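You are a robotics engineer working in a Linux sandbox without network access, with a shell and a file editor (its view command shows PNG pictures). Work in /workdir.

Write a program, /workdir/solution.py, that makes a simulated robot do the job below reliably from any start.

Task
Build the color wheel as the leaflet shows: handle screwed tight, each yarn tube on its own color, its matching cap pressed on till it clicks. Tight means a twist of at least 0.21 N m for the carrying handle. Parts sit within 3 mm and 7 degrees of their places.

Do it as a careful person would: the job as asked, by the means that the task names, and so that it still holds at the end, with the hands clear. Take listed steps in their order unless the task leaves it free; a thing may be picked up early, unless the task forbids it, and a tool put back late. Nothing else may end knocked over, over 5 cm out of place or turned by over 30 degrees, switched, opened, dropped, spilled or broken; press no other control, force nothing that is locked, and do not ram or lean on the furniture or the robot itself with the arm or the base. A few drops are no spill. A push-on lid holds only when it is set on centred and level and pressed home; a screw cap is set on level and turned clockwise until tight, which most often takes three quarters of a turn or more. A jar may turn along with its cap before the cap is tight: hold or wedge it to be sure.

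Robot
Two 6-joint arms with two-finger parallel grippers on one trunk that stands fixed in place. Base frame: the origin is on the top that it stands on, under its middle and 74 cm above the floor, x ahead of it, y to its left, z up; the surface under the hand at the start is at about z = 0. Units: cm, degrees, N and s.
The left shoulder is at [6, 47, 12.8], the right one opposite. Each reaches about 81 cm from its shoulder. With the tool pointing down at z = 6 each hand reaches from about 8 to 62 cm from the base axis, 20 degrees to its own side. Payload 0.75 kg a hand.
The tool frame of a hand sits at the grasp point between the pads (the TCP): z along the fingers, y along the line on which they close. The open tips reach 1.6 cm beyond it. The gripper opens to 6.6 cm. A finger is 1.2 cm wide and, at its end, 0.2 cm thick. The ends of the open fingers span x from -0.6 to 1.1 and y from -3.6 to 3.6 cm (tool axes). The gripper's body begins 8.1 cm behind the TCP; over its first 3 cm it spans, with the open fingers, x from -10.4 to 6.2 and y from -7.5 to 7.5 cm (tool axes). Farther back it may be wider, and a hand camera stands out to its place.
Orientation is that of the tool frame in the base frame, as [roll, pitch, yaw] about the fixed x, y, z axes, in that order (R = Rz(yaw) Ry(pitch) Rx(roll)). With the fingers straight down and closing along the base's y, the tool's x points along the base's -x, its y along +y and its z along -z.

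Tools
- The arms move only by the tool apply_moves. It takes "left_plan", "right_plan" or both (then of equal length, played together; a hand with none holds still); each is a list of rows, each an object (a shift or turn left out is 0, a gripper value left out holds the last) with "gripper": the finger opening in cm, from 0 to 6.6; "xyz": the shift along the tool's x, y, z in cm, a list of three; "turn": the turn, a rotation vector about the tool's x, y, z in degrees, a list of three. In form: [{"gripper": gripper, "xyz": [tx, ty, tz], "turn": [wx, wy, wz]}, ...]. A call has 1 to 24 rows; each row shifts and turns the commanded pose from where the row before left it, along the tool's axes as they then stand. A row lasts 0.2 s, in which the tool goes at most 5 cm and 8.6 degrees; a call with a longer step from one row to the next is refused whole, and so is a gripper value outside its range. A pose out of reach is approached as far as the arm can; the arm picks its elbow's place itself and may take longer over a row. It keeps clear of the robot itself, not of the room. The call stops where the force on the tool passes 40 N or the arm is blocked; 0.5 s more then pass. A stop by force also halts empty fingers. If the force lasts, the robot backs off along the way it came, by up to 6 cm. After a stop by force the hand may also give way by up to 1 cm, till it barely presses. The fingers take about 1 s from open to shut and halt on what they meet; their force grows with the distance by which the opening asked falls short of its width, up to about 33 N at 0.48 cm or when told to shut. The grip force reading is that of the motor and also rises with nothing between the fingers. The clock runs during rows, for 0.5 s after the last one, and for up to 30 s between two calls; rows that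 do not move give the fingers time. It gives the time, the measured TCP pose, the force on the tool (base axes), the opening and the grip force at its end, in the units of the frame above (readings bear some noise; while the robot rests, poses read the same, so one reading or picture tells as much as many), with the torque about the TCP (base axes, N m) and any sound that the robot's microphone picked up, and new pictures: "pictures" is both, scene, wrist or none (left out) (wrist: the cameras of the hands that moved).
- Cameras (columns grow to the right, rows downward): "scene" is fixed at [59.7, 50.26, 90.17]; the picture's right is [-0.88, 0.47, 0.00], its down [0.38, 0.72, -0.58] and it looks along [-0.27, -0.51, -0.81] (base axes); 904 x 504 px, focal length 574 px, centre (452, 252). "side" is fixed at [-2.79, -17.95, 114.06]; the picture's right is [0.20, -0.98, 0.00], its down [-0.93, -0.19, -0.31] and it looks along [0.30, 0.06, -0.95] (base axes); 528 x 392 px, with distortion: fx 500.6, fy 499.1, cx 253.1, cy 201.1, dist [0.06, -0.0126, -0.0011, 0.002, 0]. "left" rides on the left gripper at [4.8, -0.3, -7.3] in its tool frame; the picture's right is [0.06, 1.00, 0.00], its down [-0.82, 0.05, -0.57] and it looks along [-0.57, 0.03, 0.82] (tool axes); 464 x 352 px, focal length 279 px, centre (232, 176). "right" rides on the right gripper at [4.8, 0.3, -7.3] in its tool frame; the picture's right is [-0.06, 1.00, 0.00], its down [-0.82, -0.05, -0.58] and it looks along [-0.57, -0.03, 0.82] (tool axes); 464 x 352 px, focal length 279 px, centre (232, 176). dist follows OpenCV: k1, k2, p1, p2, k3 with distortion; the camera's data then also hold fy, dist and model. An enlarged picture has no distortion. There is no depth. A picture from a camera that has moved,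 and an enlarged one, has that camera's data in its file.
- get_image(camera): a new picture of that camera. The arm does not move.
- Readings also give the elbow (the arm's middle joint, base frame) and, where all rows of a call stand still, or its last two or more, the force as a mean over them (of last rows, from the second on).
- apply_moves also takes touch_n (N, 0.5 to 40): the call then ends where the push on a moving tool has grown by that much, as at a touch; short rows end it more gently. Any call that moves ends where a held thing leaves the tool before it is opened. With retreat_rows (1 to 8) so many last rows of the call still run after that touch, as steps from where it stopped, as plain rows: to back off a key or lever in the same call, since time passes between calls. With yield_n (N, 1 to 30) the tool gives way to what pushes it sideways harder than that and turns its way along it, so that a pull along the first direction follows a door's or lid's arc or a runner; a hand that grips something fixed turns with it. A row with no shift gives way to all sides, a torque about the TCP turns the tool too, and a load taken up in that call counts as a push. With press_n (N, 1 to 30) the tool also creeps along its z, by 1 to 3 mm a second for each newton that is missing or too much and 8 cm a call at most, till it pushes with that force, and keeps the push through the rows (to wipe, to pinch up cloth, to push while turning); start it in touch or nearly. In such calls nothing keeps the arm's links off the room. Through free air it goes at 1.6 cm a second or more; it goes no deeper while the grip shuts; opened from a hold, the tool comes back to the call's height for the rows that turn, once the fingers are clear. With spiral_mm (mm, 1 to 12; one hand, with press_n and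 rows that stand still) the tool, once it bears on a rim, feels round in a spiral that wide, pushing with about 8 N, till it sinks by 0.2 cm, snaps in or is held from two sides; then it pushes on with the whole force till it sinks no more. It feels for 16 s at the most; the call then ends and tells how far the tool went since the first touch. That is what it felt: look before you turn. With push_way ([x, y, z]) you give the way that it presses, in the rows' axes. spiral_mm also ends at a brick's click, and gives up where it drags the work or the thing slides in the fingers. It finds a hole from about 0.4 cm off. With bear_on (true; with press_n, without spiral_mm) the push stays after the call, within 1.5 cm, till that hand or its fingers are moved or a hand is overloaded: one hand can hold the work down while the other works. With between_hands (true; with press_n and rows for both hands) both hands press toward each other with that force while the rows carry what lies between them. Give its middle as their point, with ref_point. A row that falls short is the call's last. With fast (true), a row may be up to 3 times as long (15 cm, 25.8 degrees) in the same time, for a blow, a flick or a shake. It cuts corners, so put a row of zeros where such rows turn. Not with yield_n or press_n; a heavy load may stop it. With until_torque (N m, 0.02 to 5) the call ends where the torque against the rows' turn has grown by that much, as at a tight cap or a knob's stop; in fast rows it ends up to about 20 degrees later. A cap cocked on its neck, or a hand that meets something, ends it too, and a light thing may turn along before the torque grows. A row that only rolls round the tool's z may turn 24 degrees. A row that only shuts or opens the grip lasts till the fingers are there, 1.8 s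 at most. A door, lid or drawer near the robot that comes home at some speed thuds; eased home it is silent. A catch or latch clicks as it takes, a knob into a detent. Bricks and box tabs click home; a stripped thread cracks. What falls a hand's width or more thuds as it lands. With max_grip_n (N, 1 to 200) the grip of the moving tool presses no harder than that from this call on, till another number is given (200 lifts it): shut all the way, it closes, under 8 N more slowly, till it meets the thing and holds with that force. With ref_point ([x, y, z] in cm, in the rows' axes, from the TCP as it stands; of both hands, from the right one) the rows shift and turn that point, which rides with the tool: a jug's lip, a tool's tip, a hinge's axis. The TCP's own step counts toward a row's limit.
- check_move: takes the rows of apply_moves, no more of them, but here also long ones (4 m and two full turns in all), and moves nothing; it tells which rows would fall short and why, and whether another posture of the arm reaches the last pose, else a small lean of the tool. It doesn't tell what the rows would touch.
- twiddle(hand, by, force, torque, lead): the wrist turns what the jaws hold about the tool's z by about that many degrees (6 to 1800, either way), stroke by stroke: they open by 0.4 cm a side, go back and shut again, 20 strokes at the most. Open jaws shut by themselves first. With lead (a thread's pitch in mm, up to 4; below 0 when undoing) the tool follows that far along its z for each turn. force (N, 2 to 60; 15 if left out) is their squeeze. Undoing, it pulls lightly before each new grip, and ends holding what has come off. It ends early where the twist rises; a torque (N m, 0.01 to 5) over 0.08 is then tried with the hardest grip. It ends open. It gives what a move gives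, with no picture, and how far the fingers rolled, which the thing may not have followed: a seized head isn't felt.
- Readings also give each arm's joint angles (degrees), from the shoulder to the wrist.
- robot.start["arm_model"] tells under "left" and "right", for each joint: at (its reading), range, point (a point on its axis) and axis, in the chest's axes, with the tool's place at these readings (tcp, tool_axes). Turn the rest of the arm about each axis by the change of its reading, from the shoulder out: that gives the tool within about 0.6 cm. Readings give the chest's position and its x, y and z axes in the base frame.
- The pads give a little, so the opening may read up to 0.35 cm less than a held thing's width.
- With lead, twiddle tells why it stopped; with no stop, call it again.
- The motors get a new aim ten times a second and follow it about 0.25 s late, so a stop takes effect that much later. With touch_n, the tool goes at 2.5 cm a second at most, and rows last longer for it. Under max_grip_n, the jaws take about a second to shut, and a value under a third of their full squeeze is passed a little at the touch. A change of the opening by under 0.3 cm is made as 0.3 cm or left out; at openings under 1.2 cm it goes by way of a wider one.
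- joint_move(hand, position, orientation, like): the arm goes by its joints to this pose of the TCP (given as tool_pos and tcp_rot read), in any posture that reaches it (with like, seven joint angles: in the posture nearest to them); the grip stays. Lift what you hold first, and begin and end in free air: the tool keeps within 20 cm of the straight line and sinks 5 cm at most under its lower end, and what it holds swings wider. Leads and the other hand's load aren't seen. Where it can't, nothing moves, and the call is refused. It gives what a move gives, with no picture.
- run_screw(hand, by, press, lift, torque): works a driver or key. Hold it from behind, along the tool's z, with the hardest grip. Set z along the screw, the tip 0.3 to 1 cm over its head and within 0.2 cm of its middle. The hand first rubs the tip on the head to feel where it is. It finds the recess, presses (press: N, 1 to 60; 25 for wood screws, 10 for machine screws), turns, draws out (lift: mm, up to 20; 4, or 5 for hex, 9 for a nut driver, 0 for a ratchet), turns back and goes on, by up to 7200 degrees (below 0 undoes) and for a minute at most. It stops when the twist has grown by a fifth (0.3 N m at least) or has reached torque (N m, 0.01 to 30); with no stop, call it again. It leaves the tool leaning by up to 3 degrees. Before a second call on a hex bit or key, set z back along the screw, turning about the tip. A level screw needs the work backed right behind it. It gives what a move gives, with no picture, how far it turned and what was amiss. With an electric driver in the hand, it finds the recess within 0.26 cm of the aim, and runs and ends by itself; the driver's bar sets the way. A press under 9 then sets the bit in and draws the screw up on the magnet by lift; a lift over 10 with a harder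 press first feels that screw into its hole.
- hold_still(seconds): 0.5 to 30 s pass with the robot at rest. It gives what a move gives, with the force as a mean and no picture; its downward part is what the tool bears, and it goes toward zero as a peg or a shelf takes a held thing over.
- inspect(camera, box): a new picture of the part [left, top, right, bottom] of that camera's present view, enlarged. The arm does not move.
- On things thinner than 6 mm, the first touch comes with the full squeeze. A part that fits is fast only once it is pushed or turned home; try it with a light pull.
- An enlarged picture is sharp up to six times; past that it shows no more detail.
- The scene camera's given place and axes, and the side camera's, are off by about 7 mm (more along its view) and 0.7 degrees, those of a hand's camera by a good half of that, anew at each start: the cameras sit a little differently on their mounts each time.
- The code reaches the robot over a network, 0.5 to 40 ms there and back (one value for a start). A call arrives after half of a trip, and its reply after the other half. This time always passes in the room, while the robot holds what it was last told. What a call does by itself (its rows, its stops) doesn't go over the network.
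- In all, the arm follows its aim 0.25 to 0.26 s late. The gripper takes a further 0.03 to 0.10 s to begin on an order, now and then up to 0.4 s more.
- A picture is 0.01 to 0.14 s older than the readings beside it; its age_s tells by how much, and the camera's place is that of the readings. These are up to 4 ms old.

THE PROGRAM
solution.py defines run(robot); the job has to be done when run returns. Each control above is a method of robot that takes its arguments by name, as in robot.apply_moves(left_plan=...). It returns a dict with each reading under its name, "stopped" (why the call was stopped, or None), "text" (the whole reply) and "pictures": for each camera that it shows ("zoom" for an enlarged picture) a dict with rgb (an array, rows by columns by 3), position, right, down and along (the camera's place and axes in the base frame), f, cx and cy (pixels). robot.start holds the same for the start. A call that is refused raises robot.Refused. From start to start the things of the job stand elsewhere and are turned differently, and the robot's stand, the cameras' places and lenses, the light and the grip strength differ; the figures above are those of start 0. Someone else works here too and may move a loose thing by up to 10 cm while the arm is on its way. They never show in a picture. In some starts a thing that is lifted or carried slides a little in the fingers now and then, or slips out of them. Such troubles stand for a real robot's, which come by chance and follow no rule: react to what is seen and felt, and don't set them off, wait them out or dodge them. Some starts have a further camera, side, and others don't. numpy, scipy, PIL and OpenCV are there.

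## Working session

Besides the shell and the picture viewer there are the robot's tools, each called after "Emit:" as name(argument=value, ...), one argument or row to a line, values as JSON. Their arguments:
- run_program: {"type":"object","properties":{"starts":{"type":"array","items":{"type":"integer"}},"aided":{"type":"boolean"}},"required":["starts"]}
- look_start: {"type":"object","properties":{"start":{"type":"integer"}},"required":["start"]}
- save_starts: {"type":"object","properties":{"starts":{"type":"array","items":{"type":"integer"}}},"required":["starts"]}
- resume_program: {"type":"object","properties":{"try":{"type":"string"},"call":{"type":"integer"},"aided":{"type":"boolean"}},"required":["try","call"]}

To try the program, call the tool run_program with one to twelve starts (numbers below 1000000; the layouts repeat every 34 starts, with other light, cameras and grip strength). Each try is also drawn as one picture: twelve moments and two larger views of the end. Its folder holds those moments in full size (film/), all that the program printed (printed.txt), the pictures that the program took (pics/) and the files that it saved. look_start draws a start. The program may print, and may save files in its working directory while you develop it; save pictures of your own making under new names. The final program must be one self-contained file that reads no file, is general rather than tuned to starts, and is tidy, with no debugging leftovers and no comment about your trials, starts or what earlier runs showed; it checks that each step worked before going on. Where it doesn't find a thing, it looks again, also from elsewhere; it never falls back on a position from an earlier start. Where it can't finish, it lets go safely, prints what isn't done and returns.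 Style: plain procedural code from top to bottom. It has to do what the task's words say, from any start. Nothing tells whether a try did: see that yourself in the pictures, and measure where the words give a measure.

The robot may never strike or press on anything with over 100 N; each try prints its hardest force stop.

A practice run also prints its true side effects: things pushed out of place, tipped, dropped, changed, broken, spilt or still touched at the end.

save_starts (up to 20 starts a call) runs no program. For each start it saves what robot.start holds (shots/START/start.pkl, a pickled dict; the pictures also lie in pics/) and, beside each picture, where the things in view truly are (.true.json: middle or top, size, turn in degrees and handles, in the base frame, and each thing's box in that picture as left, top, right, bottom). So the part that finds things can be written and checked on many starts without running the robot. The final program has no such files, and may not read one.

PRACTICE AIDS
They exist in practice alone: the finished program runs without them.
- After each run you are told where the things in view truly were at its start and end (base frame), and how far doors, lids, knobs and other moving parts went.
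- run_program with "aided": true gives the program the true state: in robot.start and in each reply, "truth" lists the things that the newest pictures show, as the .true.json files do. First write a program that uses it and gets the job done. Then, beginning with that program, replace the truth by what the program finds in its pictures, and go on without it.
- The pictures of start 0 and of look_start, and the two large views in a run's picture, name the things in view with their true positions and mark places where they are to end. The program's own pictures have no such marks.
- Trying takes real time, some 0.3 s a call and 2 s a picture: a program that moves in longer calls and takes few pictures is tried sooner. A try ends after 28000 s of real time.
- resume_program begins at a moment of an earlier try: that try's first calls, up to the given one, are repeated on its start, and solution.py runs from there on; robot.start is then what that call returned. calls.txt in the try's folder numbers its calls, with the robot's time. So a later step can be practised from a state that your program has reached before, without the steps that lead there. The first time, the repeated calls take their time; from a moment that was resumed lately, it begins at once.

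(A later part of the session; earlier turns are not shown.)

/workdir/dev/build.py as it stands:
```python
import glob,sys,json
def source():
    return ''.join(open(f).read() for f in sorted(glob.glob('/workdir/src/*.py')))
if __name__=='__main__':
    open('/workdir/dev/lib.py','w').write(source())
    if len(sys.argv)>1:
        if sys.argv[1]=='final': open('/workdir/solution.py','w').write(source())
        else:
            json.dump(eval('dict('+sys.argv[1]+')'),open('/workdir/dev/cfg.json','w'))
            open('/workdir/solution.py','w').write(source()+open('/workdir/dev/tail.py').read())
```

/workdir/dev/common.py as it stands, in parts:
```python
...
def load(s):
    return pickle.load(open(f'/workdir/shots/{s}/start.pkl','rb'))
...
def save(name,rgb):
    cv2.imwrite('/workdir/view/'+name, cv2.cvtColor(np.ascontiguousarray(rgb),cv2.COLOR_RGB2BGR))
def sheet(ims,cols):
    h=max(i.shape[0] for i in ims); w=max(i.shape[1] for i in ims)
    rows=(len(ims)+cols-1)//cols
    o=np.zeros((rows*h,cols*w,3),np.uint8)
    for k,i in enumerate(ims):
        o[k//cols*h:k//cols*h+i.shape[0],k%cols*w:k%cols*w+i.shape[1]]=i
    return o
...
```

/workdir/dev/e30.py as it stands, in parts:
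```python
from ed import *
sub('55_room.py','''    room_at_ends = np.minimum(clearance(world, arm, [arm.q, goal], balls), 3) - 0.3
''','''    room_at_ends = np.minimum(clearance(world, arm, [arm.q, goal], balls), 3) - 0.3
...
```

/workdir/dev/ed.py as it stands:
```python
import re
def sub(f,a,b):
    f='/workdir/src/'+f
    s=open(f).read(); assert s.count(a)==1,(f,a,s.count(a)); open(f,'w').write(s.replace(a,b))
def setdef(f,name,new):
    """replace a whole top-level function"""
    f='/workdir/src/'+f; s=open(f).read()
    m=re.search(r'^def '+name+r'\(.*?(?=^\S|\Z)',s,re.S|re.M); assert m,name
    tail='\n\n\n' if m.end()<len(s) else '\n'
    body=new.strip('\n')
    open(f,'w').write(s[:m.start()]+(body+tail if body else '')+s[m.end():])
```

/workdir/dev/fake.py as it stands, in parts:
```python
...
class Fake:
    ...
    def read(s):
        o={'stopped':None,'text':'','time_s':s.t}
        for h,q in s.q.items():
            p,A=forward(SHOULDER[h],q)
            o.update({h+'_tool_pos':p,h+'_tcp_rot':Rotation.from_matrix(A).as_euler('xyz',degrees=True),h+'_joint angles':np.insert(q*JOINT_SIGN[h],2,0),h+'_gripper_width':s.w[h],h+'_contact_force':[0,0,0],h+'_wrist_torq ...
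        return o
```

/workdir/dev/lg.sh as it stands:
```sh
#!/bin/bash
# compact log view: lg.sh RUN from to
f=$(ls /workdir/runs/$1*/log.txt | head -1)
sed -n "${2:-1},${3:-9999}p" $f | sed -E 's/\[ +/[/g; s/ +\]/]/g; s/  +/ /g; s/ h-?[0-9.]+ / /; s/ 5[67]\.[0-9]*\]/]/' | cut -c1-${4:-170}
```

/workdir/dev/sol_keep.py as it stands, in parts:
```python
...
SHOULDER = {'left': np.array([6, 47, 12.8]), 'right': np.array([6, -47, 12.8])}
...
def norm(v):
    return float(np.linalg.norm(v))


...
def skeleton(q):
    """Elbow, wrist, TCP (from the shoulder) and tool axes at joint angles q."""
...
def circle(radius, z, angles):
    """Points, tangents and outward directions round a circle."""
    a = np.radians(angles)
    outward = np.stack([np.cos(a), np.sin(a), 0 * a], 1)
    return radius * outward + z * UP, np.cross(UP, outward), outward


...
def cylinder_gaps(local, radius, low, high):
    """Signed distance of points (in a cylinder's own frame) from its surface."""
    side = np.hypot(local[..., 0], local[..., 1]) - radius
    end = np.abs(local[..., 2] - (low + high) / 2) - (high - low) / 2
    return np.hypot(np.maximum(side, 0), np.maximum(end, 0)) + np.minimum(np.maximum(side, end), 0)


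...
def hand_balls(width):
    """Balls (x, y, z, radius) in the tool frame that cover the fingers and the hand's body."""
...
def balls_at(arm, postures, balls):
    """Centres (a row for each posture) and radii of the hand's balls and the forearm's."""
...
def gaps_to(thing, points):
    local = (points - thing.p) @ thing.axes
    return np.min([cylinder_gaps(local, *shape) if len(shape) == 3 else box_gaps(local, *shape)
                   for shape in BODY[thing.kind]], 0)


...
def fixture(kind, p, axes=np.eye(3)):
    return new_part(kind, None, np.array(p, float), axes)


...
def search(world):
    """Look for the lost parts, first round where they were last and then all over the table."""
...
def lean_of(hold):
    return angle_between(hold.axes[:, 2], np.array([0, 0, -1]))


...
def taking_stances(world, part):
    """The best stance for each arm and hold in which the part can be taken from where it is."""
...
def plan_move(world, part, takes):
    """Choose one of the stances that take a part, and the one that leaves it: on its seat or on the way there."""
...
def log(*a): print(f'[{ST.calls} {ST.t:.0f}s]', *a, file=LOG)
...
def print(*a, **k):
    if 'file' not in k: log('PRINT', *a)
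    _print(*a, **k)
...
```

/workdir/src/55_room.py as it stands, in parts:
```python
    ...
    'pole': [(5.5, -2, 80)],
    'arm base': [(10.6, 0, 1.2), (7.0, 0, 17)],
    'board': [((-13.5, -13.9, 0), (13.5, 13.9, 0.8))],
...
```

Emit:
resume_program(
  try="029_start1",
  call=750,
)

```text
start 1: the program ran to its end; ended at 897 s after 331 calls; force stops 0; side effects: none; picture: runs/031_start1/film.png
truly, at the start (base frame, cm): color wheel base middle [34.6, 1.4, 4.3], turned -83.0 degrees; long spacer middle [45.3, -29.0, 2.9], turned -16.0 degrees; tube guide plate middle [23.0, -28.4, 2.1], turned 120.0 degrees; red yarn tube middle [26.4, 16.4, 5.6], turned -164.0 degrees; orange yarn tube middle [50.4, 20.6, 3.9], turned -18.0 degrees; yellow yarn tube middle [42.8, 42.5, 5.6], turned -98.0 degrees; green yarn tube middle [31.0, 28.7, 5.6], turned -99.0 degrees; blue yarn tube middle [27.4, 35.0, 5.6], turned -24.0 degrees; purple yarn tube middle [20.8, 35.2, 5.6], turned -110.0 degrees; carrying handle middle [39.6, -28.2, 2.3], turned 79.0 degrees; red tube cap middle [23.3, 22.5, 1.6], turned -90.0 degrees; orange tube cap middle [21.7, 27.5, 1.6], turned -52.0 degrees; yellow tube cap middle [42.0, 16.3, 1.6], turned 5.0 degrees; green tube cap middle [21.6, 44.8, 1.3], turned 62.0 degrees; blue tube cap middle [36.9, 18.4, 1.6], turned -78.0 degrees; purple tube cap middle [32.8, 37.6, 1.6], turned 142.0 degrees
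truly, at the end (base frame, cm): color wheel base middle [34.6, 1.4, 4.3], turned -83.0 degrees; tube guide plate middle [34.6, 1.4, 6.2], turned 156.0 degrees; red yarn tube middle [40.7, 2.1, 5.8], turned -117.0 degrees; orange yarn tube middle [38.3, -3.6, 5.8], turned -162.0 degrees; yellow yarn tube middle [32.1, -4.3, 5.8], turned 168.0 degrees; green yarn tube middle [28.5, 0.7, 5.8], turned -108.0 degrees; blue yarn tube middle [30.9, 6.4, 5.8], turned -21.0 degrees; purple yarn tube middle [37.0, 7.0, 5.8], turned -155.0 degrees; carrying handle middle [34.6, 1.4, 10.5], turned 57.0 degrees; red tube cap middle [40.7, 2.1, 10.0], turned -22.0 degrees; orange tube cap middle [38.3, -3.6, 10.0], turned -169.0 degrees; yellow tube cap middle [32.1, -4.3, 10.0], turned -19.0 degrees; green tube cap middle [21.6, 44.8, 1.3], turned 62.0 degrees; blue tube cap middle [30.9, 6.4, 10.0], turned 164.0 degrees; purple tube cap middle [37.0, 7.0, 10.0], turned 61.0 degrees; sample tube board middle [33.3, 30.0, 1.3], turned -90.0 degrees
[  3.7 -33.1 127.3  -6.6  91.6  77.5]
```

```bash
cd /workdir/dev; cat > t41.py <<'E'
from vis import *
import re,collections
O=pickle.load(open('/workdir/runs/031_start1/chk.pkl','rb'))
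ok=[];bad=[];why=collections.Counter()
for path,t in O:
    m=re.search(r'\(row (\d+): ([^;]*);',t)
    if not m: ok+=list(path[2:]); continue
    k=int(m.group(1))-1; why[m.group(2)]+=1
    if k>=3: ok+=list(path[2:k]); bad.append(path[k])
print(why,len(ok),len(bad))
ok=np.array(ok);bad=np.array(bad)
import PIL.Image
def feats(q):
    e,w,t,ax=skeleton(q); return [q[2],q[1],q[4],q[3],q[5],np.hypot(*w[:2]),w[2],norm(w),np.hypot(*t[:2])]
F=np.array([feats(q) for q in ok]);B=np.array([feats(q) for q in bad])
names='q2 q1 q4 q3 q5 rw zw dw rt'.split()
ims=[]
for a,b in ((0,1),(0,2),(0,4),(5,6),(0,3),(8,2)):
    im=np.full((400,400,3),255,np.uint8); lo=F.min(0)-3;hi=F.max(0)+3
    for X,c in ((F,(0,160,0)),(B,(255,0,0))):
        for x in X: cv2.circle(im,(int((x[a]-lo[a])/(hi[a]-lo[a])*399),int(399-(x[b]-lo[b])/(hi[b]-lo[b])*399)),2,c,-1)
    cv2.putText(im,f'{names[a]} {lo[a]:.0f}..{hi[a]:.0f} / {names[b]} {lo[b]:.0f}..{hi[b]:.0f}',(5,15),0,0.5,(0,0,0)); ims.append(im)
cm.save('s1.png',cm.sheet(ims,3))
print(np.sort(B[:,0])[:20], F[:,0].max())
E
python t41.py
```

```text
Counter({"the arm would meet the robot's body": 242, 'the arm would meet the other arm': 1}) 5661 242
[137.52 138.05 139.01 139.68 140.29 140.89 141.56 141.87 142.75 143.01 143.08 143.13 143.2  143.25 143.29 143.46 143.68 143.79 144.   144.25] 167.7257817637801
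```

View /workdir/view/s1.png

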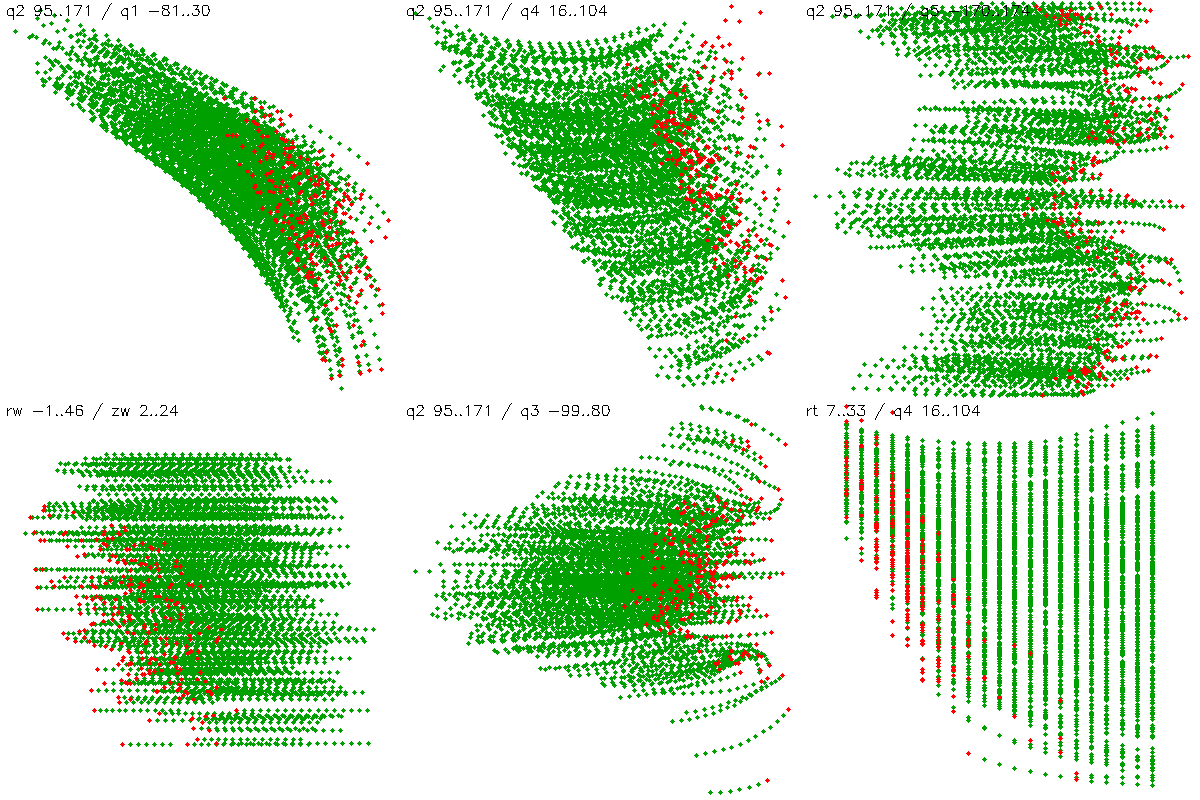

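```bash
cd /workdir/dev; cat >> t41.py <<'E'
arm=Record(name='left',error=np.zeros(16))
def cs(Q):
    c,r=balls_at(arm,Q,hand_balls(5.5)); return c-SHOULDER['left']*[1,1,0],r
near=ok[ok[:,2]>130]
co,r=cs(near); cb,_=cs(bad)
res=[]
for zc in (4,8,10,12.8,15):
  for z0 in (0,4,8,12):
    if z0>zc: continue
    def g(c):
        dz=c[...,2]-np.clip(c[...,2],z0,zc); return (np.sqrt(c[...,0]**2+c[...,1]**2+dz**2)-r)[:,:-7].min(1)
    go,gb=g(co),g(cb); t=gb.max(); res.append(((go<t).sum(),zc,z0,np.percentile(gb,[5,50,95,100]).round(1),go.min().round(1)))
for x in sorted(res,key=lambda x:x[0])[:6]: print(x)
base=lib.fixture('arm base',(0,0,0))
gb=(gaps_to(base,cb)-r).min(1); go=(gaps_to(base,co)-r).min(1); print(np.percentile(gb,[5,50,95,100]),np.percentile(go,[0,5,50]), (go<gb.max()).sum(), len(go))
k=(gaps_to(base,cb)-r).argmin(1); print(collections.Counter(k))
E
python t41.py | tail -8
```

```text
(np.int64(1035), 4, 0, array([ 7.6,  9.9, 11.1, 12.5]), np.float64(6.3))
(np.int64(1035), 4, 4, array([ 7.6,  9.9, 11.1, 12.5]), np.float64(6.3))
(np.int64(1095), 8, 0, array([ 4.7,  8.3, 10.3, 10.9]), np.float64(3.7))
(np.int64(1095), 8, 4, array([ 4.7,  8.3, 10.3, 10.9]), np.float64(3.7))
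(np.int64(1345), 10, 0, array([ 3.5,  7.6, 10.2, 10.9]), np.float64(2.2))
(np.int64(1345), 10, 4, array([ 3.5,  7.6, 10.2, 10.9]), np.float64(2.2))
[-4.34 -0.5   2.36  3.73] [-5.79 -1.73  4.35] 1816 4098
Counter({np.int64(96): 25, np.int64(97): 24, np.int64(103): 19, np.int64(90): 17, np.int64(104): 16, np.int64(106): 13, np.int64(116): 13, np.int64(105): 10, np.int64(108): 8, np.int64(118): 7, np.int64(120): 6, np.int64(107): 6, np.int64(72): 6, np.int64(7): 5, np.int64(74): 5, np.int64(29): 4, np.int64(9): 4, np.int64(2): 4, np.int64(121): 4, np.int64(77): 4, np.int64(69): 3, np.int64(82): 3, np.int64(66): 3, np.int64(52): 2, np.int64(12): 2, np.int64(110): 2, np.int64(1): 2, np.int64(19): 2, np.int64(79): 2, np.int64(64): 2, np.int64(112): 2, np.int64(3): 2, np.int64(119): 2, np.int64(0): 1, np.int64(4): 1, np.int64(117): 1, np.int64(67): 1, np.int64(73): 1, np.int64(88): 1, np.int64(14): 1, np.int64(13): 1, np.int64(39): 1, np.int64(42): 1, np.int64(8): 1, np.int64(5): 1, np.int64(34): 1})
```

```bash
cd /workdir/dev; cat > t42.py <<'E'
exec(open('t41.py').read().split('import PIL')[0])
lastok=[];b=[]
for path,t in O:
    m=re.search(r'\(row (\d+): the arm would meet the robot',t)
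    if m and int(m.group(1))>=4: k=int(m.group(1))-1; b.append((path[k-1]+path[k])/2)
def P(Q): 
    S=[skeleton(q) for q in Q]; return np.array([s[2] for s in S])+[0,0,12.8],np.array([s[3] for s in S])
pb,Rb=P(b); po,Ro=P(ok[ok[:,2]>130])
def gap(x,p,R):
    hand=[([0,0,x[0]],x[1]),([x[2],0,x[3]],x[4]),([x[5],0,x[6]],x[7]),([0,x[8],x[9]],x[10]),([0,-x[8],x[9]],x[10]),([0,0,0],x[13])]
    g=[]
    for c,r in hand:
        w=p+R@np.array(c); dz=w[:,2]-np.clip(w[:,2],x[11],x[12])
        g.append(np.sqrt((w[:,0]-x[14])**2+(w[:,1]-x[15])**2+dz**2)-r)
    return np.min(g,0),np.argmin(g,0)
def res(x): return np.concatenate([gap(x,pb,Rb)[0],0.3*np.minimum(gap(x,po,Ro)[0],0)])
rng=np.random.default_rng(0);out=[]
for k in range(12):
    x0=np.array([-14,13,-8,-10,10,5,-9,10,5,-8.6,10,0,6,10,0,0])+rng.normal(0,1.5,16)
    f=least_squares(res,x0,loss='soft_l1',f_scale=0.5); out.append((f.cost,f.x))
for c,x in sorted(out,key=lambda o:o[0])[:3]:
    g,k=gap(x,pb,Rb); print(round(c,1),x.round(1),np.percentile(g,[0,5,50,95,100]),collections.Counter(k.tolist()),np.percentile(gap(x,po,Ro)[0],[0,1,5]))
E
python t42.py
```

```text
Counter({"the arm would meet the robot's body": 242, 'the arm would meet the other arm': 1}) 5661 242
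36.4 [-13.7  16.8  -6.8 -15.3  15.2  -6.8  -5.7   9.7   3.   -4.   13.4   7.6   3.7  12.4   0.5  -0.7] [-2.23 -1.09  0.03  1.28  2.13] Counter({4: 86, 3: 85, 5: 40, 1: 19, 2: 6, 0: 6}) [-1.85 -0.6   0.3 ]
36.6 [-13.7  13.3  -6.8 -14.5  14.9   5.7 -13.5  12.2   3.   -4.   13.4   5.5   3.7  12.4   0.5  -0.7] [-1.95 -1.06  0.02  1.29  2.26] Counter({4: 88, 3: 87, 5: 39, 1: 23, 2: 5}) [-1.55 -0.6   0.3 ]
36.6 [-14.9  -8.8  -6.8 -14.5  14.9   5.7 -13.5  12.2   3.   -4.   13.4   6.2   3.7  12.4   0.5  -0.7] [-1.95 -1.06  0.02  1.29  2.26] Counter({4: 88, 3: 87, 5: 39, 1: 23, 2: 5}) [-1.55 -0.6   0.3 ]
```

```bash
cd /workdir/dev; cat > t43.py <<'E'
exec(open('t41.py').read().split('import PIL')[0])
arm=Record(name='left',error=np.zeros(16))
def cs(Q):
    c,r=balls_at(arm,Q,hand_balls(5.5)); return c-SHOULDER['left']*[1,1,0],r
near=ok[ok[:,2]>130][::2]
co,r=cs(near); cb,_=cs(bad)
def G(c,st): return np.min([(cylinder_gaps(c,R,0,h)-r).min(1) for R,h in st],0)
out=[]
for R1 in (11.5,12,12.5,13):
  for h1 in (5,7,9):
    for R2,h2 in ((7,17),(9,11),(10,10),(10,12),(11,10),(9,14)):
        st=[(R1,h1),(R2,h2),(7,17)]; gb=G(cb,st); go=G(co,st)
        out.append(((gb>0.1).sum(),(go<0.1).sum(),st,gb.max().round(1)))
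for o in sorted([o for o in out if o[0]<=8],key=lambda o:o[1])[:12]: print(o)
E
python t43.py
```

```text
Counter({"the arm would meet the robot's body": 242, 'the arm would meet the other arm': 1}) 5661 242
(np.int64(7), np.int64(403), [(11.5, 5), (10, 10), (7, 17)], np.float64(0.7))
(np.int64(7), np.int64(410), [(11.5, 7), (9, 11), (7, 17)], np.float64(0.3))
(np.int64(6), np.int64(421), [(12, 5), (10, 10), (7, 17)], np.float64(0.6))
(np.int64(2), np.int64(424), [(11.5, 7), (10, 10), (7, 17)], np.float64(0.2))
(np.int64(6), np.int64(433), [(12.5, 5), (10, 10), (7, 17)], np.float64(0.6))
(np.int64(6), np.int64(440), [(12, 7), (9, 11), (7, 17)], np.float64(0.3))
(np.int64(1), np.int64(450), [(12, 7), (10, 10), (7, 17)], np.float64(0.1))
(np.int64(6), np.int64(450), [(13, 5), (10, 10), (7, 17)], np.float64(0.6))
(np.int64(6), np.int64(473), [(12.5, 7), (9, 11), (7, 17)], np.float64(0.3))
(np.int64(1), np.int64(479), [(12.5, 7), (10, 10), (7, 17)], np.float64(0.1))
(np.int64(0), np.int64(482), [(11.5, 9), (7, 17), (7, 17)], np.float64(-0.5))
(np.int64(5), np.int64(490), [(11.5, 7), (9, 14), (7, 17)], np.float64(0.3))
```

```bash
cd /workdir/dev; python - <<'E'
from ed import *
sub('55_room.py',"'arm base': [(10.6, 0, 1.2), (7.0, 0, 17)]","'arm base': [(11.5, 0, 9), (7.0, 0, 17)]")
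E
python build.py; ls ../runs/029_start1/state_07*; cat > t44.py <<'E'
from vis import *
w=pickle.load(open('/workdir/runs/029_start1/state_0733.pkl','rb'))
p=w.parts[-1]
for s in taking_stances(w,p)[:6]: print(s.arm.name,round(s.cost,1),round(lean_of(s.hold)),s.q.round())
t,l,f=plan_move(w,p,taking_stances(w,p)); print(t.q.round(),lean_of(t.hold),f)
E
python t44.py; cat p2.py | head -50; bash lg.sh 029_start16 | grep -B12 -A8 "not home"
```

```text
../runs/029_start1/state_0733.pkl
../runs/029_start1/state_0740.pkl
../runs/029_start1/state_0747.pkl
../runs/029_start1/state_0754.pkl
../runs/029_start1/state_0756.pkl
../runs/029_start1/state_0758.pkl
../runs/029_start1/state_0765.pkl
../runs/029_start1/state_0772.pkl
../runs/029_start1/state_0779.pkl
../runs/029_start1/state_0786.pkl
../runs/029_start1/state_0793.pkl
left 1.7 45 [-20.  -1. 141.  11.  68.  37.]
left 2.5 30 [ -5.  -6. 143.  -1.  64.  44.]
left 2.5 60 [ -35.    4.  142.   23.   71. -152.]
left 2.9 45 [ -20.   -1.  141.   11.   68. -143.]
left 3.1 20 [  5.  -8. 145.  -9.  62.  44.]
left 3.3 30 [  -5.   -6.  143.   -1.   64. -136.]
[  5.  -8. 145.  -9.  62.  44.] 19.999999999999993 True
from d1 import *
import cProfile,pstats
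W=pickle.load(open('worlds.pkl','rb'))
def sd(s): return f'{s.arm.name[0]} c{s.cost:.1f} l{lean_of(s.hold) * -np.sign(s.hold.axes[0, 2] + 1e-9):.0f} {s.p.round()}'
def test(s,verbose=True):
    w=new_world(Fake(s)); w.wheel,w.fixtures,w.parts=W[s]; w.spacer,w.plate,w.handle=w.parts[:3]
    for p in w.parts:
        t=time.time(); o=[]
        for k in range(3):
            try: a,b,fin=plan_move(w,p,taking_stances(w,p))
            except Trouble as e: o.append('FAIL '+str(e)); p.p,p.axes=seat_of(w,p); break
            o.append(sd(a)+' > '+sd(b)); p.p,p.axes=b.p,b.axes
            if fin: break
        p.done=True
        if verbose or 'FAIL' in o[-1]: print(s,p.name,f'{time.time()-t:.1f}',' | '.join(o))
for s in map(int,sys.argv[1:]): test(s)
 take left c0.6 lean-20 p[20.53 23.4 1.79] w5.5 q[-44. 7. 126. -21. 62. -42.] 
 seat left c2.3 lean-20 p[21.01 -11.32 10.] w4.3 q[-79. 41. 52. 12. 70. 143.]
[759 946s] refit blue cap [20.68 23.39 1.45] up[-0. 0.] T[20.2, 23.5, 1.6] t0 sh0.95 d[0.16 -0.01 -0.35]
[761 948s] refit blue cap [20.71 23.4 1.36] up[-0.03 -0.03] T[20.2, 23.5, 1.6] t0 sh0.96 d[0.02 0.01 -0.09]
[764 951s] grip left 0 -> 3.0
[773 968s] gauge 0.9s blue cap [21.07 -11.22 13.11] up[1.62 -1.19] T[20.8, -11.3, 13.2] t0 sh0.74 n3 miss[0.04 0.12] d[0.08 0.11 0.13]
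[779 974s] gauge 0.8s blue cap [21.06 -11.37 12.35] up[-0.49 0.47] T[20.8, -11.4, 12.4] t2 sh0.84 n3 miss[0.06 -0.06] d[-0. -0.07 -0.07]
[799 994s] lined up [-0.01 0.14 1.09] calls 20
[803 997s] lowered [0.02 -0.15 0.42] F [1.3 -0.9 1.9] blue cap [21.02 -11.48 10.33]
[809 1001s] pressed None [-0.6 0.8 11.5] [21.16 -11.68 9.88]
[810 1004s] grip left 4.3 -> 4.29
[814 1009s] MEASURED True blue cap [21.01 -11.23 10.07] up[-0.74 -0.99] T[20.7, -11.2, 10.1] t0 sh0.86/0.98 n2 [0. 0.1 0.07]
[814 1009s] PRINT blue cap: the blue cap is not home yet
[821 1019s] heard: snap
[821 1019s] pressed None [-0.5 0. 10.8] [20.95 -11.26 12.55]
[822 1020s] grip right 0.0 -> 0.0
[828 1028s] MEASURED True blue cap [21.02 -11.28 9.97] up[-0.36 -0.3] T[20.8, -11.2, 10.0] t0 sh0.83/0.92 n2 [0.01 0.04 -0.03]
[828 1028s] PLAN 5.0s green cap 
 take left c1.4 lean-10 p[20.97 34.01 1.12] w5.5 q[-37. -9. 145. -5. 51. 41.] 
 put left c0.9 lean-10 p[12. 6. 0.8] w5.5 q[-81. 27. 93. -1. 70. -6.]
[830 1036s] refit green cap [20.92 33.93 1.01] up[5.32 10.95 55.99] T[20.5, 34.0, 1.3] t23 sh0.96 d[-0.05 -0.08 -0.11]
```

```bash
cd /workdir/dev; python build.py "dump=1"; cat > res.py <<'E'
import sys,glob,re
for d in sorted(glob.glob(f'/workdir/runs/{sys.argv[1]}*')):
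    L=open(d+'/log.txt').read().split('\n')
    print(d[14:],L[-2][:40])
    for l in L:
        if ('heard' in l and 'snap' not in l) or 'STOP' in l or 'PRINT' in l: print('   ',l[:150])
E
python res.py 02[89] | grep -v "no clear\|met something"
```

```text
028_start0 [247 337s] END cpu 22.004880025
    [241 332s] STOP stopped in row 13 (right hand): the torque grew by the amount asked; the commanded pose is now the measured one
    [247 337s] PRINT Stopped: gave up on the handle.
    [247 337s] PRINT Not done: handle, red tube, orange tube, yellow tube, purple tube, blue tube, green tube, red cap, orange cap, yellow cap, purple cap
028_start2 [1000 1273s] END cpu 134.56728855
    [243 375s] STOP stopped in row 23 (right hand): the torque grew by the amount asked; the commanded pose is now the measured one
    [623 795s] PRINT red cap: the red cap has turned in the fingers
    [796 993s] PRINT purple cap: the purple cap is not where it was
    [1000 1273s] PRINT The color wheel is built.
028_start4 [745 886s] END cpu 69.060922149
    [220 298s] STOP stopped in row 18 (left hand): the torque grew by the amount asked; the commanded pose is now the measured one
    [745 886s] PRINT The color wheel is built.
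028_start9 [910 1132s] END cpu 91.138722558
    [260 374s] STOP stopped in row 11 (right hand): the torque grew by the amount asked; the commanded pose is now the measured one
    [588 743s] PRINT orange cap: the orange cap has turned in the fingers
    [598 756s] PRINT orange cap: the orange cap does not sit in the hand as it should
    [741 925s] PRINT purple cap: the purple cap is not home yet
    [784 976s] PRINT blue cap: the blue cap does not sit in the hand as it should
    [820 1022s] PRINT blue cap: the blue cap has turned in the fingers
    [830 1035s] PRINT blue cap: the blue cap has turned in the fingers
    [910 1132s] PRINT The color wheel is built.
029_start0 [898 1123s] END cpu 88.022839872
    [243 356s] STOP stopped in row 12 (right hand): the torque grew by the amount asked; the commanded pose is now the measured one
    [898 1123s] PRINT The color wheel is built.
029_start1 [813 986s] END cpu 86.351306865
    [229 315s] STOP stopped in row 3 (left hand): the torque grew by the amount asked; the commanded pose is now the measured one
    [811 982s] PRINT Stopped: gave up on the green cap.
    [813 986s] PRINT Not done: green cap.
029_start16 [894 1112s] END cpu 83.758529186
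    [222 336s] STOP stopped in row 12 (right hand): the torque grew by the amount asked; the commanded pose is now the measured one
    [814 1009s] PRINT blue cap: the blue cap is not home yet
    [894 1112s] PRINT The color wheel is built.
029_start3 [919 1123s] END cpu 89.139319905
    [248 350s] STOP stopped in row 14 (right hand): the torque grew by the amount asked; the commanded pose is now the measured one
    [919 1123s] PRINT The color wheel is built.
```

Emit:
run_program(
  starts=[112,130,108,109,115,122],
  aided=true,
)

```text
start 112: the program ran to its end; ended at 995 s after 832 calls; force stops 0; side effects: none; picture: runs/032_start112/film.png
truly, at the start (base frame, cm): color wheel base middle [23.1, -4.3, 4.3], turned 95.0 degrees; long spacer middle [27.0, -44.8, 2.9], turned -9.0 degrees; tube guide plate middle [40.8, -41.7, 2.3], turned -1.0 degrees; red yarn tube middle [19.9, 29.5, 5.6], turned -177.0 degrees; orange yarn tube middle [24.2, 25.2, 5.6], turned -51.0 degrees; yellow yarn tube middle [30.4, 32.2, 5.6], turned -180.0 degrees; green yarn tube middle [50.3, 19.0, 4.3], turned -72.0 degrees; blue yarn tube middle [52.9, 36.6, 1.3], turned -87.0 degrees; purple yarn tube middle [30.3, 37.0, 5.6], turned 61.0 degrees; carrying handle middle [37.1, -23.9, 2.0], turned 54.0 degrees; red tube cap middle [26.7, 14.9, 1.6], turned -9.0 degrees; orange tube cap middle [29.0, 22.1, 1.6], turned 81.0 degrees; yellow tube cap middle [35.4, 12.9, 1.6], turned -29.0 degrees; green tube cap middle [19.3, 17.7, 1.4], turned 31.0 degrees; blue tube cap middle [42.5, 37.5, 1.6], turned 32.0 degrees; purple tube cap middle [23.0, 34.7, 1.6], turned 64.0 degrees
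truly, at the end (base frame, cm): color wheel base middle [23.1, -4.3, 4.3], turned 95.0 degrees; long spacer middle [23.1, -4.3, 3.1], turned -9.0 degrees; tube guide plate middle [23.1, -4.3, 6.2], turned 35.0 degrees; red yarn tube middle [16.9, -4.9, 5.8], turned -139.0 degrees; orange yarn tube middle [19.6, 0.7, 5.8], turned -36.0 degrees; yellow yarn tube middle [25.8, 1.3, 5.8], turned 90.0 degrees; green yarn tube middle [29.3, -3.8, 5.8], turned 137.0 degrees; blue yarn tube middle [26.6, -9.4, 5.8], turned -175.0 degrees; purple yarn tube middle [20.5, -9.9, 5.8], turned -41.0 degrees; carrying handle middle [23.1, -4.3, 10.5], turned 30.0 degrees; red tube cap middle [16.9, -4.9, 10.0], turned 12.0 degrees; orange tube cap middle [19.6, 0.7, 10.0], turned -27.0 degrees; yellow tube cap middle [25.8, 1.3, 10.0], turned -67.0 degrees; green tube cap middle [29.3, -3.8, 10.0], turned -4.0 degrees; blue tube cap middle [26.6, -9.4, 10.0], turned 89.0 degrees; purple tube cap middle [20.5, -9.9, 10.0], turned -69.0 degrees
The color wheel is built.

start 130: the program ran to its end; ended at 1204 s after 1001 calls; force stops 0; side effects: none; picture: runs/032_start130/film.png
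truly, at the start (base frame, cm): color wheel base middle [31.4, -9.8, 4.3], turned -93.0 degrees; long spacer middle [31.9, -23.9, 1.5], turned -175.0 degrees; tube guide plate middle [37.5, -47.4, 2.6], turned 11.0 degrees; red yarn tube middle [50.0, 7.6, 4.3], turned -86.0 degrees; orange yarn tube middle [22.0, 26.0, 5.6], turned -28.0 degrees; yellow yarn tube middle [24.3, 15.3, 5.6], turned 100.0 degrees; green yarn tube middle [28.8, 16.9, 5.6], turned -12.0 degrees; blue yarn tube middle [38.5, 31.9, 5.6], turned 130.0 degrees; purple yarn tube middle [52.9, 19.8, 1.2], turned -90.0 degrees; carrying handle middle [22.1, -28.9, 2.2], turned -6.0 degrees; red tube cap middle [43.9, 32.9, 1.6], turned -13.0 degrees; orange tube cap middle [28.2, 22.5, 1.6], turned 90.0 degrees; yellow tube cap middle [29.3, 32.9, 1.6], turned 140.0 degrees; green tube cap middle [20.8, 7.2, 1.6], turned -48.0 degrees; blue tube cap middle [39.0, 6.7, 1.6], turned 155.0 degrees; purple tube cap middle [18.8, 19.3, 1.3], turned 132.0 degrees
truly, at the end (base frame, cm): color wheel base middle [31.4, -9.8, 4.3], turned -93.0 degrees; long spacer middle [31.3, -9.8, 3.1], turned 46.0 degrees; tube guide plate middle [31.4, -9.8, 6.2], turned 87.0 degrees; red yarn tube middle [37.6, -10.1, 5.8], turned 132.0 degrees; orange yarn tube middle [34.2, -15.2, 5.8], turned 172.0 degrees; yellow yarn tube middle [28.1, -15.0, 5.8], turned -42.0 degrees; green yarn tube middle [25.2, -9.5, 5.8], turned 6.0 degrees; blue yarn tube middle [28.5, -4.3, 5.8], turned 130.0 degrees; purple yarn tube middle [34.7, -4.6, 5.8], turned 100.0 degrees; carrying handle middle [31.4, -9.8, 10.5], turned -99.0 degrees; red tube cap middle [37.6, -10.1, 10.0], turned -19.0 degrees; orange tube cap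 middle [34.2, -15.2, 10.0], turned 32.0 degrees; yellow tube cap middle [28.1, -15.0, 10.0], turned 80.0 degrees; green tube cap middle [25.2, -9.5, 10.0], turned -83.0 degrees; blue tube cap middle [28.5, -4.3, 10.0], turned 46.0 degrees; purple tube cap middle [34.7, -4.6, 10.0], turned -135.0 degrees
plate: the plate is not where it was
green cap: the green cap is not home yet
The color wheel is built.

start 108: the program ran to its end; ended at 963 s after 775 calls; force stops 0; side effects: none; picture: runs/032_start108/film.png
truly, at the start (base frame, cm): color wheel base middle [24.8, -6.1, 4.3], turned -6.0 degrees; long spacer middle [21.8, -25.6, 2.9], turned -21.0 degrees; tube guide plate middle [27.1, -42.5, 2.4], turned -66.0 degrees; red yarn tube middle [27.6, 35.8, 5.6], turned 62.0 degrees; orange yarn tube middle [27.0, 11.9, 5.6], turned -115.0 degrees; yellow yarn tube middle [46.3, 30.2, 5.6], turned 84.0 degrees; green yarn tube middle [51.9, 19.7, 1.2], turned -88.0 degrees; blue yarn tube middle [21.5, 14.4, 5.6], turned -60.0 degrees; purple yarn tube middle [44.6, 11.9, 5.6], turned 153.0 degrees; carrying handle middle [31.2, -25.5, 2.3], turned -128.0 degrees; red tube cap middle [36.4, 37.7, 1.6], turned -23.0 degrees; orange tube cap middle [32.2, 30.3, 1.6], turned 86.0 degrees; yellow tube cap middle [44.0, 38.2, 1.6], turned -88.0 degrees; green tube cap middle [20.3, 38.7, 1.3], turned -142.0 degrees; blue tube cap middle [37.0, 10.4, 1.3], turned -110.0 degrees; purple tube cap middle [23.6, 30.2, 1.6], turned -101.0 degrees
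truly, at the end (base frame, cm): color wheel base middle [24.8, -6.1, 4.3], turned -6.0 degrees; long spacer middle [24.8, -6.0, 3.1], turned -66.0 degrees; tube guide plate middle [24.8, -6.1, 6.2], turned -66.0 degrees; red yarn tube middle [25.4, 0.1, 5.8], turned 31.0 degrees; orange yarn tube middle [30.5, -3.5, 5.8], turned -41.0 degrees; yellow yarn tube middle [29.8, -9.8, 5.8], turned -14.0 degrees; green yarn tube middle [24.2, -12.2, 5.8], turned 15.0 degrees; blue yarn tube middle [19.1, -8.6, 5.8], turned -15.0 degrees; purple yarn tube middle [19.8, -2.4, 5.8], turned -177.0 degrees; carrying handle middle [24.8, -6.1, 10.5], turned 127.0 degrees; red tube cap middle [25.4, 0.1, 10.0], turned -5.0 degrees; orange tube cap middle [30.5, -3.5, 10.0], turned -95.0 degrees; yellow tube cap middle [29.8, -9.8, 10.0], turned -22.0 degrees; green tube cap middle [22.2, -9.4, 6.6], turned 98.0 degrees; blue tube cap middle [19.1, -8.6, 10.0], turned -164.0 degrees; purple tube cap middle [19.8, -2.4, 10.0], turned -172.0 degrees
green cap: the green cap has turned in the fingers
green cap: there is no way to move the green cap
green cap: there is no way to move the green cap
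green cap: there is no way to move the green cap
green cap: there is no way to move the green cap
green cap: there is no way to move the green cap
green cap: there is no way to move the green cap
green cap: there is no way to move the green cap
green cap: there is no way to move the green cap
green cap: there is no way to move the green cap
green cap: there is no way to move the green cap
green cap: there is no way to move the green cap
green cap: there is no way to move the green cap
green cap: there is no way to move the green cap
Stopped: gave up on the green cap.
Not done: green cap.

start 109: the program ran to its end; ended at 1202 s after 1012 calls; force stops 0; side effects: none; picture: runs/032_start109/film.png
truly, at the start (base frame, cm): color wheel base middle [27.2, -10.5, 4.3], turned 36.0 degrees; long spacer middle [22.1, -35.0, 2.9], turned -109.0 degrees; tube guide plate middle [37.9, -38.7, 2.6], turned -176.0 degrees; red yarn tube middle [28.8, 30.4, 5.6], turned 96.0 degrees; orange yarn tube middle [52.1, 18.3, 1.2], turned 91.0 degrees; yellow yarn tube middle [26.1, 12.5, 5.6], turned 136.0 degrees; green yarn tube middle [14.4, 24.7, 1.2], turned -89.0 degrees; blue yarn tube middle [53.1, 32.6, 1.2], turned -89.0 degrees; purple yarn tube middle [42.0, 33.9, 5.6], turned -60.0 degrees; carrying handle middle [20.4, -43.2, 2.2], turned 161.0 degrees; red tube cap middle [18.8, 13.3, 1.3], turned 117.0 degrees; orange tube cap middle [20.2, 34.4, 1.2], turned -170.0 degrees; yellow tube cap middle [28.8, 25.0, 1.6], turned -57.0 degrees; green tube cap middle [33.9, 8.4, 1.6], turned -91.0 degrees; blue tube cap middle [23.5, 19.2, 1.6], turned 109.0 degrees; purple tube cap middle [29.5, 20.0, 1.6], turned -90.0 degrees
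truly, at the end (base frame, cm): color wheel base middle [27.2, -10.5, 4.3], turned 36.0 degrees; long spacer middle [27.2, -10.5, 3.1], turned -144.0 degrees; tube guide plate middle [27.2, -10.5, 6.2], turned -145.0 degrees; red yarn tube middle [23.5, -5.4, 5.8], turned 94.0 degrees; orange yarn tube middle [29.8, -4.8, 5.8], turned -81.0 degrees; yellow yarn tube middle [33.4, -9.9, 5.8], turned -119.0 degrees; green yarn tube middle [30.8, -15.6, 5.8], turned 1.0 degrees; blue yarn tube middle [24.6, -16.2, 5.8], turned 109.0 degrees; purple yarn tube middle [21.0, -11.1, 5.8], turned -75.0 degrees; carrying handle middle [27.2, -10.5, 10.5], turned -32.0 degrees; red tube cap middle [23.5, -5.4, 10.0], turned -93.0 degrees; orange tube cap middle [29.8, -4.8, 10.0], turned -30.0 degrees; yellow tube cap middle [33.4, -9.9, 10.0], turned -106.0 degrees; green tube cap middle [30.8, -15.6, 10.0], turned 43.0 degrees; blue tube cap middle [24.6, -16.2, 10.0], turned 62.0 degrees; purple tube cap middle [21.0, -11.1, 10.0], turned 25.0 degrees
plate: the plate is not where it was
handle: the handle is not where it was
blue tube: the blue tube is not where it was
orange cap: the orange cap is not home yet
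purple cap: the purple cap is not where it was
purple tube: the purple tube is not to be found
The color wheel is built.

start 115: the program ran to its end; ended at 417 s after 303 calls; force stops 0; side effects: none; picture: runs/032_start115/film.png
truly, at the start (base frame, cm): color wheel base middle [30.7, -7.8, 4.3], turned -96.0 degrees; long spacer middle [38.7, -30.8, 2.9], turned -171.0 degrees; tube guide plate middle [36.6, -44.7, 2.6], turned 162.0 degrees; red yarn tube middle [12.4, 6.1, 1.3], turned -12.0 degrees; orange yarn tube middle [51.7, 17.5, 1.2], turned -85.0 degrees; yellow yarn tube middle [21.9, 31.4, 5.6], turned 135.0 degrees; green yarn tube middle [39.4, 36.9, 5.6], turned -174.0 degrees; blue yarn tube middle [32.2, 5.3, 1.8], turned 1.0 degrees; purple yarn tube middle [27.7, 37.1, 5.6], turned -108.0 degrees; carrying handle middle [32.4, -27.6, 2.3], turned 19.0 degrees; red tube cap middle [47.4, 34.1, 1.4], turned 179.0 degrees; orange tube cap middle [32.7, 39.8, 1.3], turned -1.0 degrees; yellow tube cap middle [40.6, 11.8, 1.6], turned 8.0 degrees; green tube cap middle [19.1, 36.8, 1.3], turned -25.0 degrees; blue tube cap middle [46.9, 10.2, 1.2], turned -98.0 degrees; purple tube cap middle [23.4, 16.8, 1.6], turned 139.0 degrees
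truly, at the end (base frame, cm): color wheel base middle [30.7, -7.8, 4.3], turned -96.0 degrees; long spacer middle [30.7, -7.8, 3.1], turned -171.0 degrees; tube guide plate middle [30.7, -7.8, 6.2], turned -157.0 degrees; red yarn tube middle [36.8, -8.5, 5.8], turned -104.0 degrees; orange yarn tube middle [51.7, 17.5, 1.2], turned -85.0 degrees; yellow yarn tube middle [21.9, 31.4, 5.6], turned 135.0 degrees; green yarn tube middle [39.4, 36.9, 5.6], turned -174.0 degrees; blue yarn tube middle [32.2, 5.4, 1.8], turned 1.0 degrees; purple yarn tube middle [27.7, 37.1, 5.6], turned -108.0 degrees; carrying handle middle [30.7, -7.8, 10.5], turned 131.0 degrees; red tube cap middle [47.4, 34.1, 1.4], turned 179.0 degrees; orange tube cap middle [32.7, 39.8, 1.3], turned -1.0 degrees; yellow tube cap middle [40.6, 11.8, 1.6], turned 8.0 degrees; green tube cap middle [19.1, 36.8, 1.3], turned -25.0 degrees; blue tube cap middle [46.9, 10.2, 1.2], turned -98.0 degrees; purple tube cap middle [23.4, 16.8, 1.6], turned 139.0 degrees
orange tube: there is no way to move the orange tube
orange tube: there is no way to move the orange tube
orange tube: there is no way to move the orange tube
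orange tube: there is no way to move the orange tube
orange tube: there is no way to move the orange tube
orange tube: there is no way to move the orange tube
orange tube: there is no way to move the orange tube
orange tube: there is no way to move the orange tube
orange tube: there is no way to move the orange tube
orange tube: there is no way to move the orange tube
orange tube: there is no way to move the orange tube
orange tube: there is no way to move the orange tube
orange tube: there is no way to move the orange tube
orange tube: there is no way to move the orange tube
Stopped: gave up on the orange tube.
Not done: orange tube, yellow tube, purple tube, blue tube, green tube, red cap, orange cap, yellow cap, purple cap, blue cap, green cap.

start 122: the program ran to its end; ended at 1112 s after 895 calls; force stops 0; side effects: none; picture: runs/032_start122/film.png
truly, at the start (base frame, cm): color wheel base middle [28.4, -11.8, 4.3], turned 90.0 degrees; long spacer middle [45.0, -39.1, 2.9], turned -66.0 degrees; tube guide plate middle [33.9, -43.9, 2.6], turned -87.0 degrees; red yarn tube middle [22.4, 14.9, 5.6], turned -42.0 degrees; orange yarn tube middle [28.9, 18.3, 5.6], turned -146.0 degrees; yellow yarn tube middle [24.3, 40.5, 1.2], turned -179.0 degrees; green yarn tube middle [51.6, 18.5, 1.2], turned -74.0 degrees; blue yarn tube middle [12.5, 10.0, 1.2], turned -91.0 degrees; purple yarn tube middle [45.2, 1.2, 1.2], turned -3.0 degrees; carrying handle middle [20.3, -37.6, 2.2], turned -90.0 degrees; red tube cap middle [31.0, 5.1, 1.3], turned -47.0 degrees; orange tube cap middle [42.3, 33.3, 1.6], turned -98.0 degrees; yellow tube cap middle [31.4, 34.5, 1.4], turned 14.0 degrees; green tube cap middle [28.5, 11.4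, 1.6], turned 35.0 degrees; blue tube cap middle [18.9, 34.8, 1.2], turned -164.0 degrees; purple tube cap middle [25.1, 29.6, 1.6], turned 75.0 degrees
truly, at the end (base frame, cm): color wheel base middle [28.4, -11.8, 4.3], turned 90.0 degrees; long spacer middle [28.4, -11.8, 3.1], turned -65.0 degrees; tube guide plate middle [28.4, -11.8, 6.2], turned -91.0 degrees; red yarn tube middle [22.2, -11.7, 5.8], turned -27.0 degrees; orange yarn tube middle [25.4, -6.4, 5.8], turned -145.0 degrees; yellow yarn tube middle [31.6, -6.4, 5.8], turned 116.0 degrees; green yarn tube middle [34.6, -11.8, 5.8], turned 57.0 degrees; blue yarn tube middle [31.4, -17.2, 5.8], turned 69.0 degrees; purple yarn tube middle [25.3, -17.1, 5.8], turned -83.0 degrees; carrying handle middle [28.4, -11.8, 10.5], turned -90.0 degrees; red tube cap middle [22.2, -11.7, 10.0], turned -143.0 degrees; orange tube cap middle [25.4, -6.4, 10.0], turned -47.0 degrees; yellow tube cap middle [31.6, -6.4, 10.1], turned 175.0 degrees; green tube cap middle [34.6, -11.8, 10.0], turned 175.0 degrees; blue tube cap middle [31.4, -17.2, 10.0], turned 12.0 degrees; purple tube cap middle [25.3, -17.1, 10.0], turned 43.0 degrees
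The color wheel is built.
```

```bash
cd /workdir/dev; python res.py 032 | grep -v "no way\|torque grew" ; bash lg.sh 032_start108 | grep -A22 "PLAN.*green cap" | head -40; bash lg.sh 032_start122 | grep -A16 "PLAN.*yellow cap" | tail -12; bash lg.sh 032_start115 | head -18
```

```text
032_start108 [775 963s] END cpu 104.137314796
    [749 891s] PRINT green cap: the green cap has turned in the fingers
    [763 942s] PRINT Stopped: gave up on the green cap.
    [775 963s] PRINT Not done: green cap.
032_start109 [1012 1202s] END cpu 97.784013475
    [105 117s] PRINT plate: the plate is not where it was
    [169 187s] PRINT handle: the handle is not where it was
    [505 616s] PRINT blue tube: the blue tube is not where it was
    [763 904s] PRINT orange cap: the orange cap is not home yet
    [836 993s] PRINT purple cap: the purple cap is not where it was
    [994 1183s] PRINT purple tube: the purple tube is not to be found
    [1012 1202s] PRINT The color wheel is built.
032_start112 [832 995s] END cpu 78.687364866
    [832 995s] PRINT The color wheel is built.
032_start115 [303 417s] END cpu 28.973612526
    [302 409s] PRINT Stopped: gave up on the orange tube.
    [303 417s] PRINT Not done: orange tube, yellow tube, purple tube, blue tube, green tube, red cap, orange cap, yellow cap, purple cap, blue cap, green 
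032_start122 [895 1112s] END cpu 92.793744807
    [895 1112s] PRINT The color wheel is built.
032_start130 [1001 1204s] END cpu 99.639951138
    [144 168s] PRINT plate: the plate is not where it was
    [976 1173s] PRINT green cap: the green cap is not home yet
    [1001 1204s] PRINT The color wheel is built.
[733 867s] PLAN 2.5s green cap 
 take left c0.3 lean-20 p[20.54 38.58 1.43] w5.5 q[-31. -14. 148. 1. 54. 25.] 
 seat left c3.6 lean-20 p[24.12 -12.45 10.] w4.3 q[-71. 44. 46. -7. 71. -160.]
[736 875s] refit green cap [20.51 38.6 1.25] up[0. 0.04] T[20.3, 38.7, 1.3] t24 sh0.96 d[-0.03 0.01 -0.18]
[738 876s] refit green cap [20.56 38.64 1.02] up[0. -0.] T[20.3, 38.7, 1.3] t24 sh0.95 d[0.05 0.04 -0.23]
[741 879s] grip left 0 -> 2.96
[749 891s] PRINT green cap: the green cap has turned in the fingers
[751 893s] PRINT green cap: there is no way to move the green cap
[752 898s] PRINT green cap: there is no way to move the green cap
[753 902s] PRINT green cap: there is no way to move the green cap
[754 906s] PRINT green cap: there is no way to move the green cap
[755 910s] PRINT green cap: there is no way to move the green cap
[756 914s] PRINT green cap: there is no way to move the green cap
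[757 918s] PRINT green cap: there is no way to move the green cap
[758 922s] PRINT green cap: there is no way to move the green cap
[759 926s] PRINT green cap: there is no way to move the green cap
[760 930s] PRINT green cap: there is no way to move the green cap
[761 934s] PRINT green cap: there is no way to move the green cap
[762 938s] PRINT green cap: there is no way to move the green cap
[763 942s] PRINT green cap: there is no way to move the green cap
[763 942s] PRINT Stopped: gave up on the green cap.
[771 954s] lowered [0.08 -0.32 11.17] F [4.8 -11. 7.] green cap [23.91 -12.63 11.47]
[772 956s] grip left 6.6 -> 6.59
[691 853s] grip left 0 -> 3.01
[700 869s] gauge 0.8s yellow cap [31.66 -6.3 12.85] up[0.35 0.01] T[31.5, -6.4, 12.8] t1 sh0.67 n3 miss[-0.06 -0.01] d[-0.05 0.04 0.05]
[706 875s] gauge 0.7s yellow cap [31.8 -6.17 11.85] up[-0.65 -0.47] T[31.7, -6.3, 11.8] t1 sh0.66 n3 miss[0.09 0.12] d[-0.04 0.05 -0.07]
[716 885s] lined up [-0.01 0.06 0.77] calls 10
[720 888s] lowered [0.03 -0.16 0.24] F [2. -2.7 4.3] yellow cap [31.75 -6.45 10.14]
[726 893s] pressed None [3. -4.1 10.5] [31.88 -6.9 9.52]
[727 895s] heard: snap
[727 895s] grip left 5.5 -> 5.5
[731 900s] MEASURED True yellow cap [31.68 -6.21 10.1] up[0.24 -1.26] T[31.6, -6.4, 10.1] t0 sh0.85/0.98 n2 [-0.04 0.08 0.1]
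[731 900s] PLAN 5.4s purple cap 
 take left c0.6 lean-0 p[25.23 29.75 1.68] w5.5 q[-42. -5. 138. -1. 45. 14.] 
 put left c0.8 lean-0 p[16. 4. 0.8] w5.5 q[-77. 26. 95. 0. 59. -2.]
[55 64s] detect 5.9s 
 spacer [39.44 -30.65 3.02] up[0. 0.] T[38.7, -30.8, 2.9] t0 
 plate [37.81 -44.6 3.18] up[2.55 -0.59] T[36.6, -44.7, 2.6] t0 
 handle [33.4 -27.53 2.26] up[-54.6 -16.86 4.28] T[32.4, -27.6, 2.3] t87 
 red tube [13.16 6.61 1.29] up[11.99 56.02 1.02] T[12.4, 6.1, 1.3] t90 
 orange tube [52.13 17.67 1.45] up[-57.08 -5.04 -0.37] T[51.7, 17.5, 1.2] t90 
 yellow tube [22.47 31.49 5.95] up[0. 0.] T[21.9, 31.4, 5.6] t0 
 purple tube [28.35 37.94 5.66] up[0. 0.] T[27.7, 37.1, 5.6] t0 
 blue tube [32.92 5.62 1.77] up[-0.05 -56.82 7.37] T[32.2, 5.3, 1.8] t82 
 green tube [40.46 38.34 5.9] up[-4.2 -17.86 54.28] T[39.4, 36.9, 5.6] t0 
 red cap [48.27 34.36 1.57] up[25.46 -1.7 51.3] T[47.4, 34.1, 1.4] t26 
 orange cap [33.47 40.14 1.38] up[-3.77 1.28] T[32.7, 39.8, 1.3] t23 
 yellow cap [41.34 12.06 1.71] up[-3.26 -4.77] T[40.6, 11.8, 1.6] t0 
 purple cap [24.13 17.02 1.69] up[1.7 5.91] T[23.4, 16.8, 1.6] t0 
 blue cap [47.7 10.36 1.37] up[2.43 -12.77 55.81] T[46.9, 10.2, 1.2] t17 
 green cap [19.89 37.08 1.58] up[1.48 -6.82] T[19.1, 36.8, 1.3] t24
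[55 64s] wheel [31.37 -7.57 -6.3]
[57 73s] refit handle [33.38 -27.4 2.29] up[-54.08 -18.63 3.39] T[32.4, -27.6, 2.3] t87 sh0.97 d[-0.01 0.13 0.03]
```

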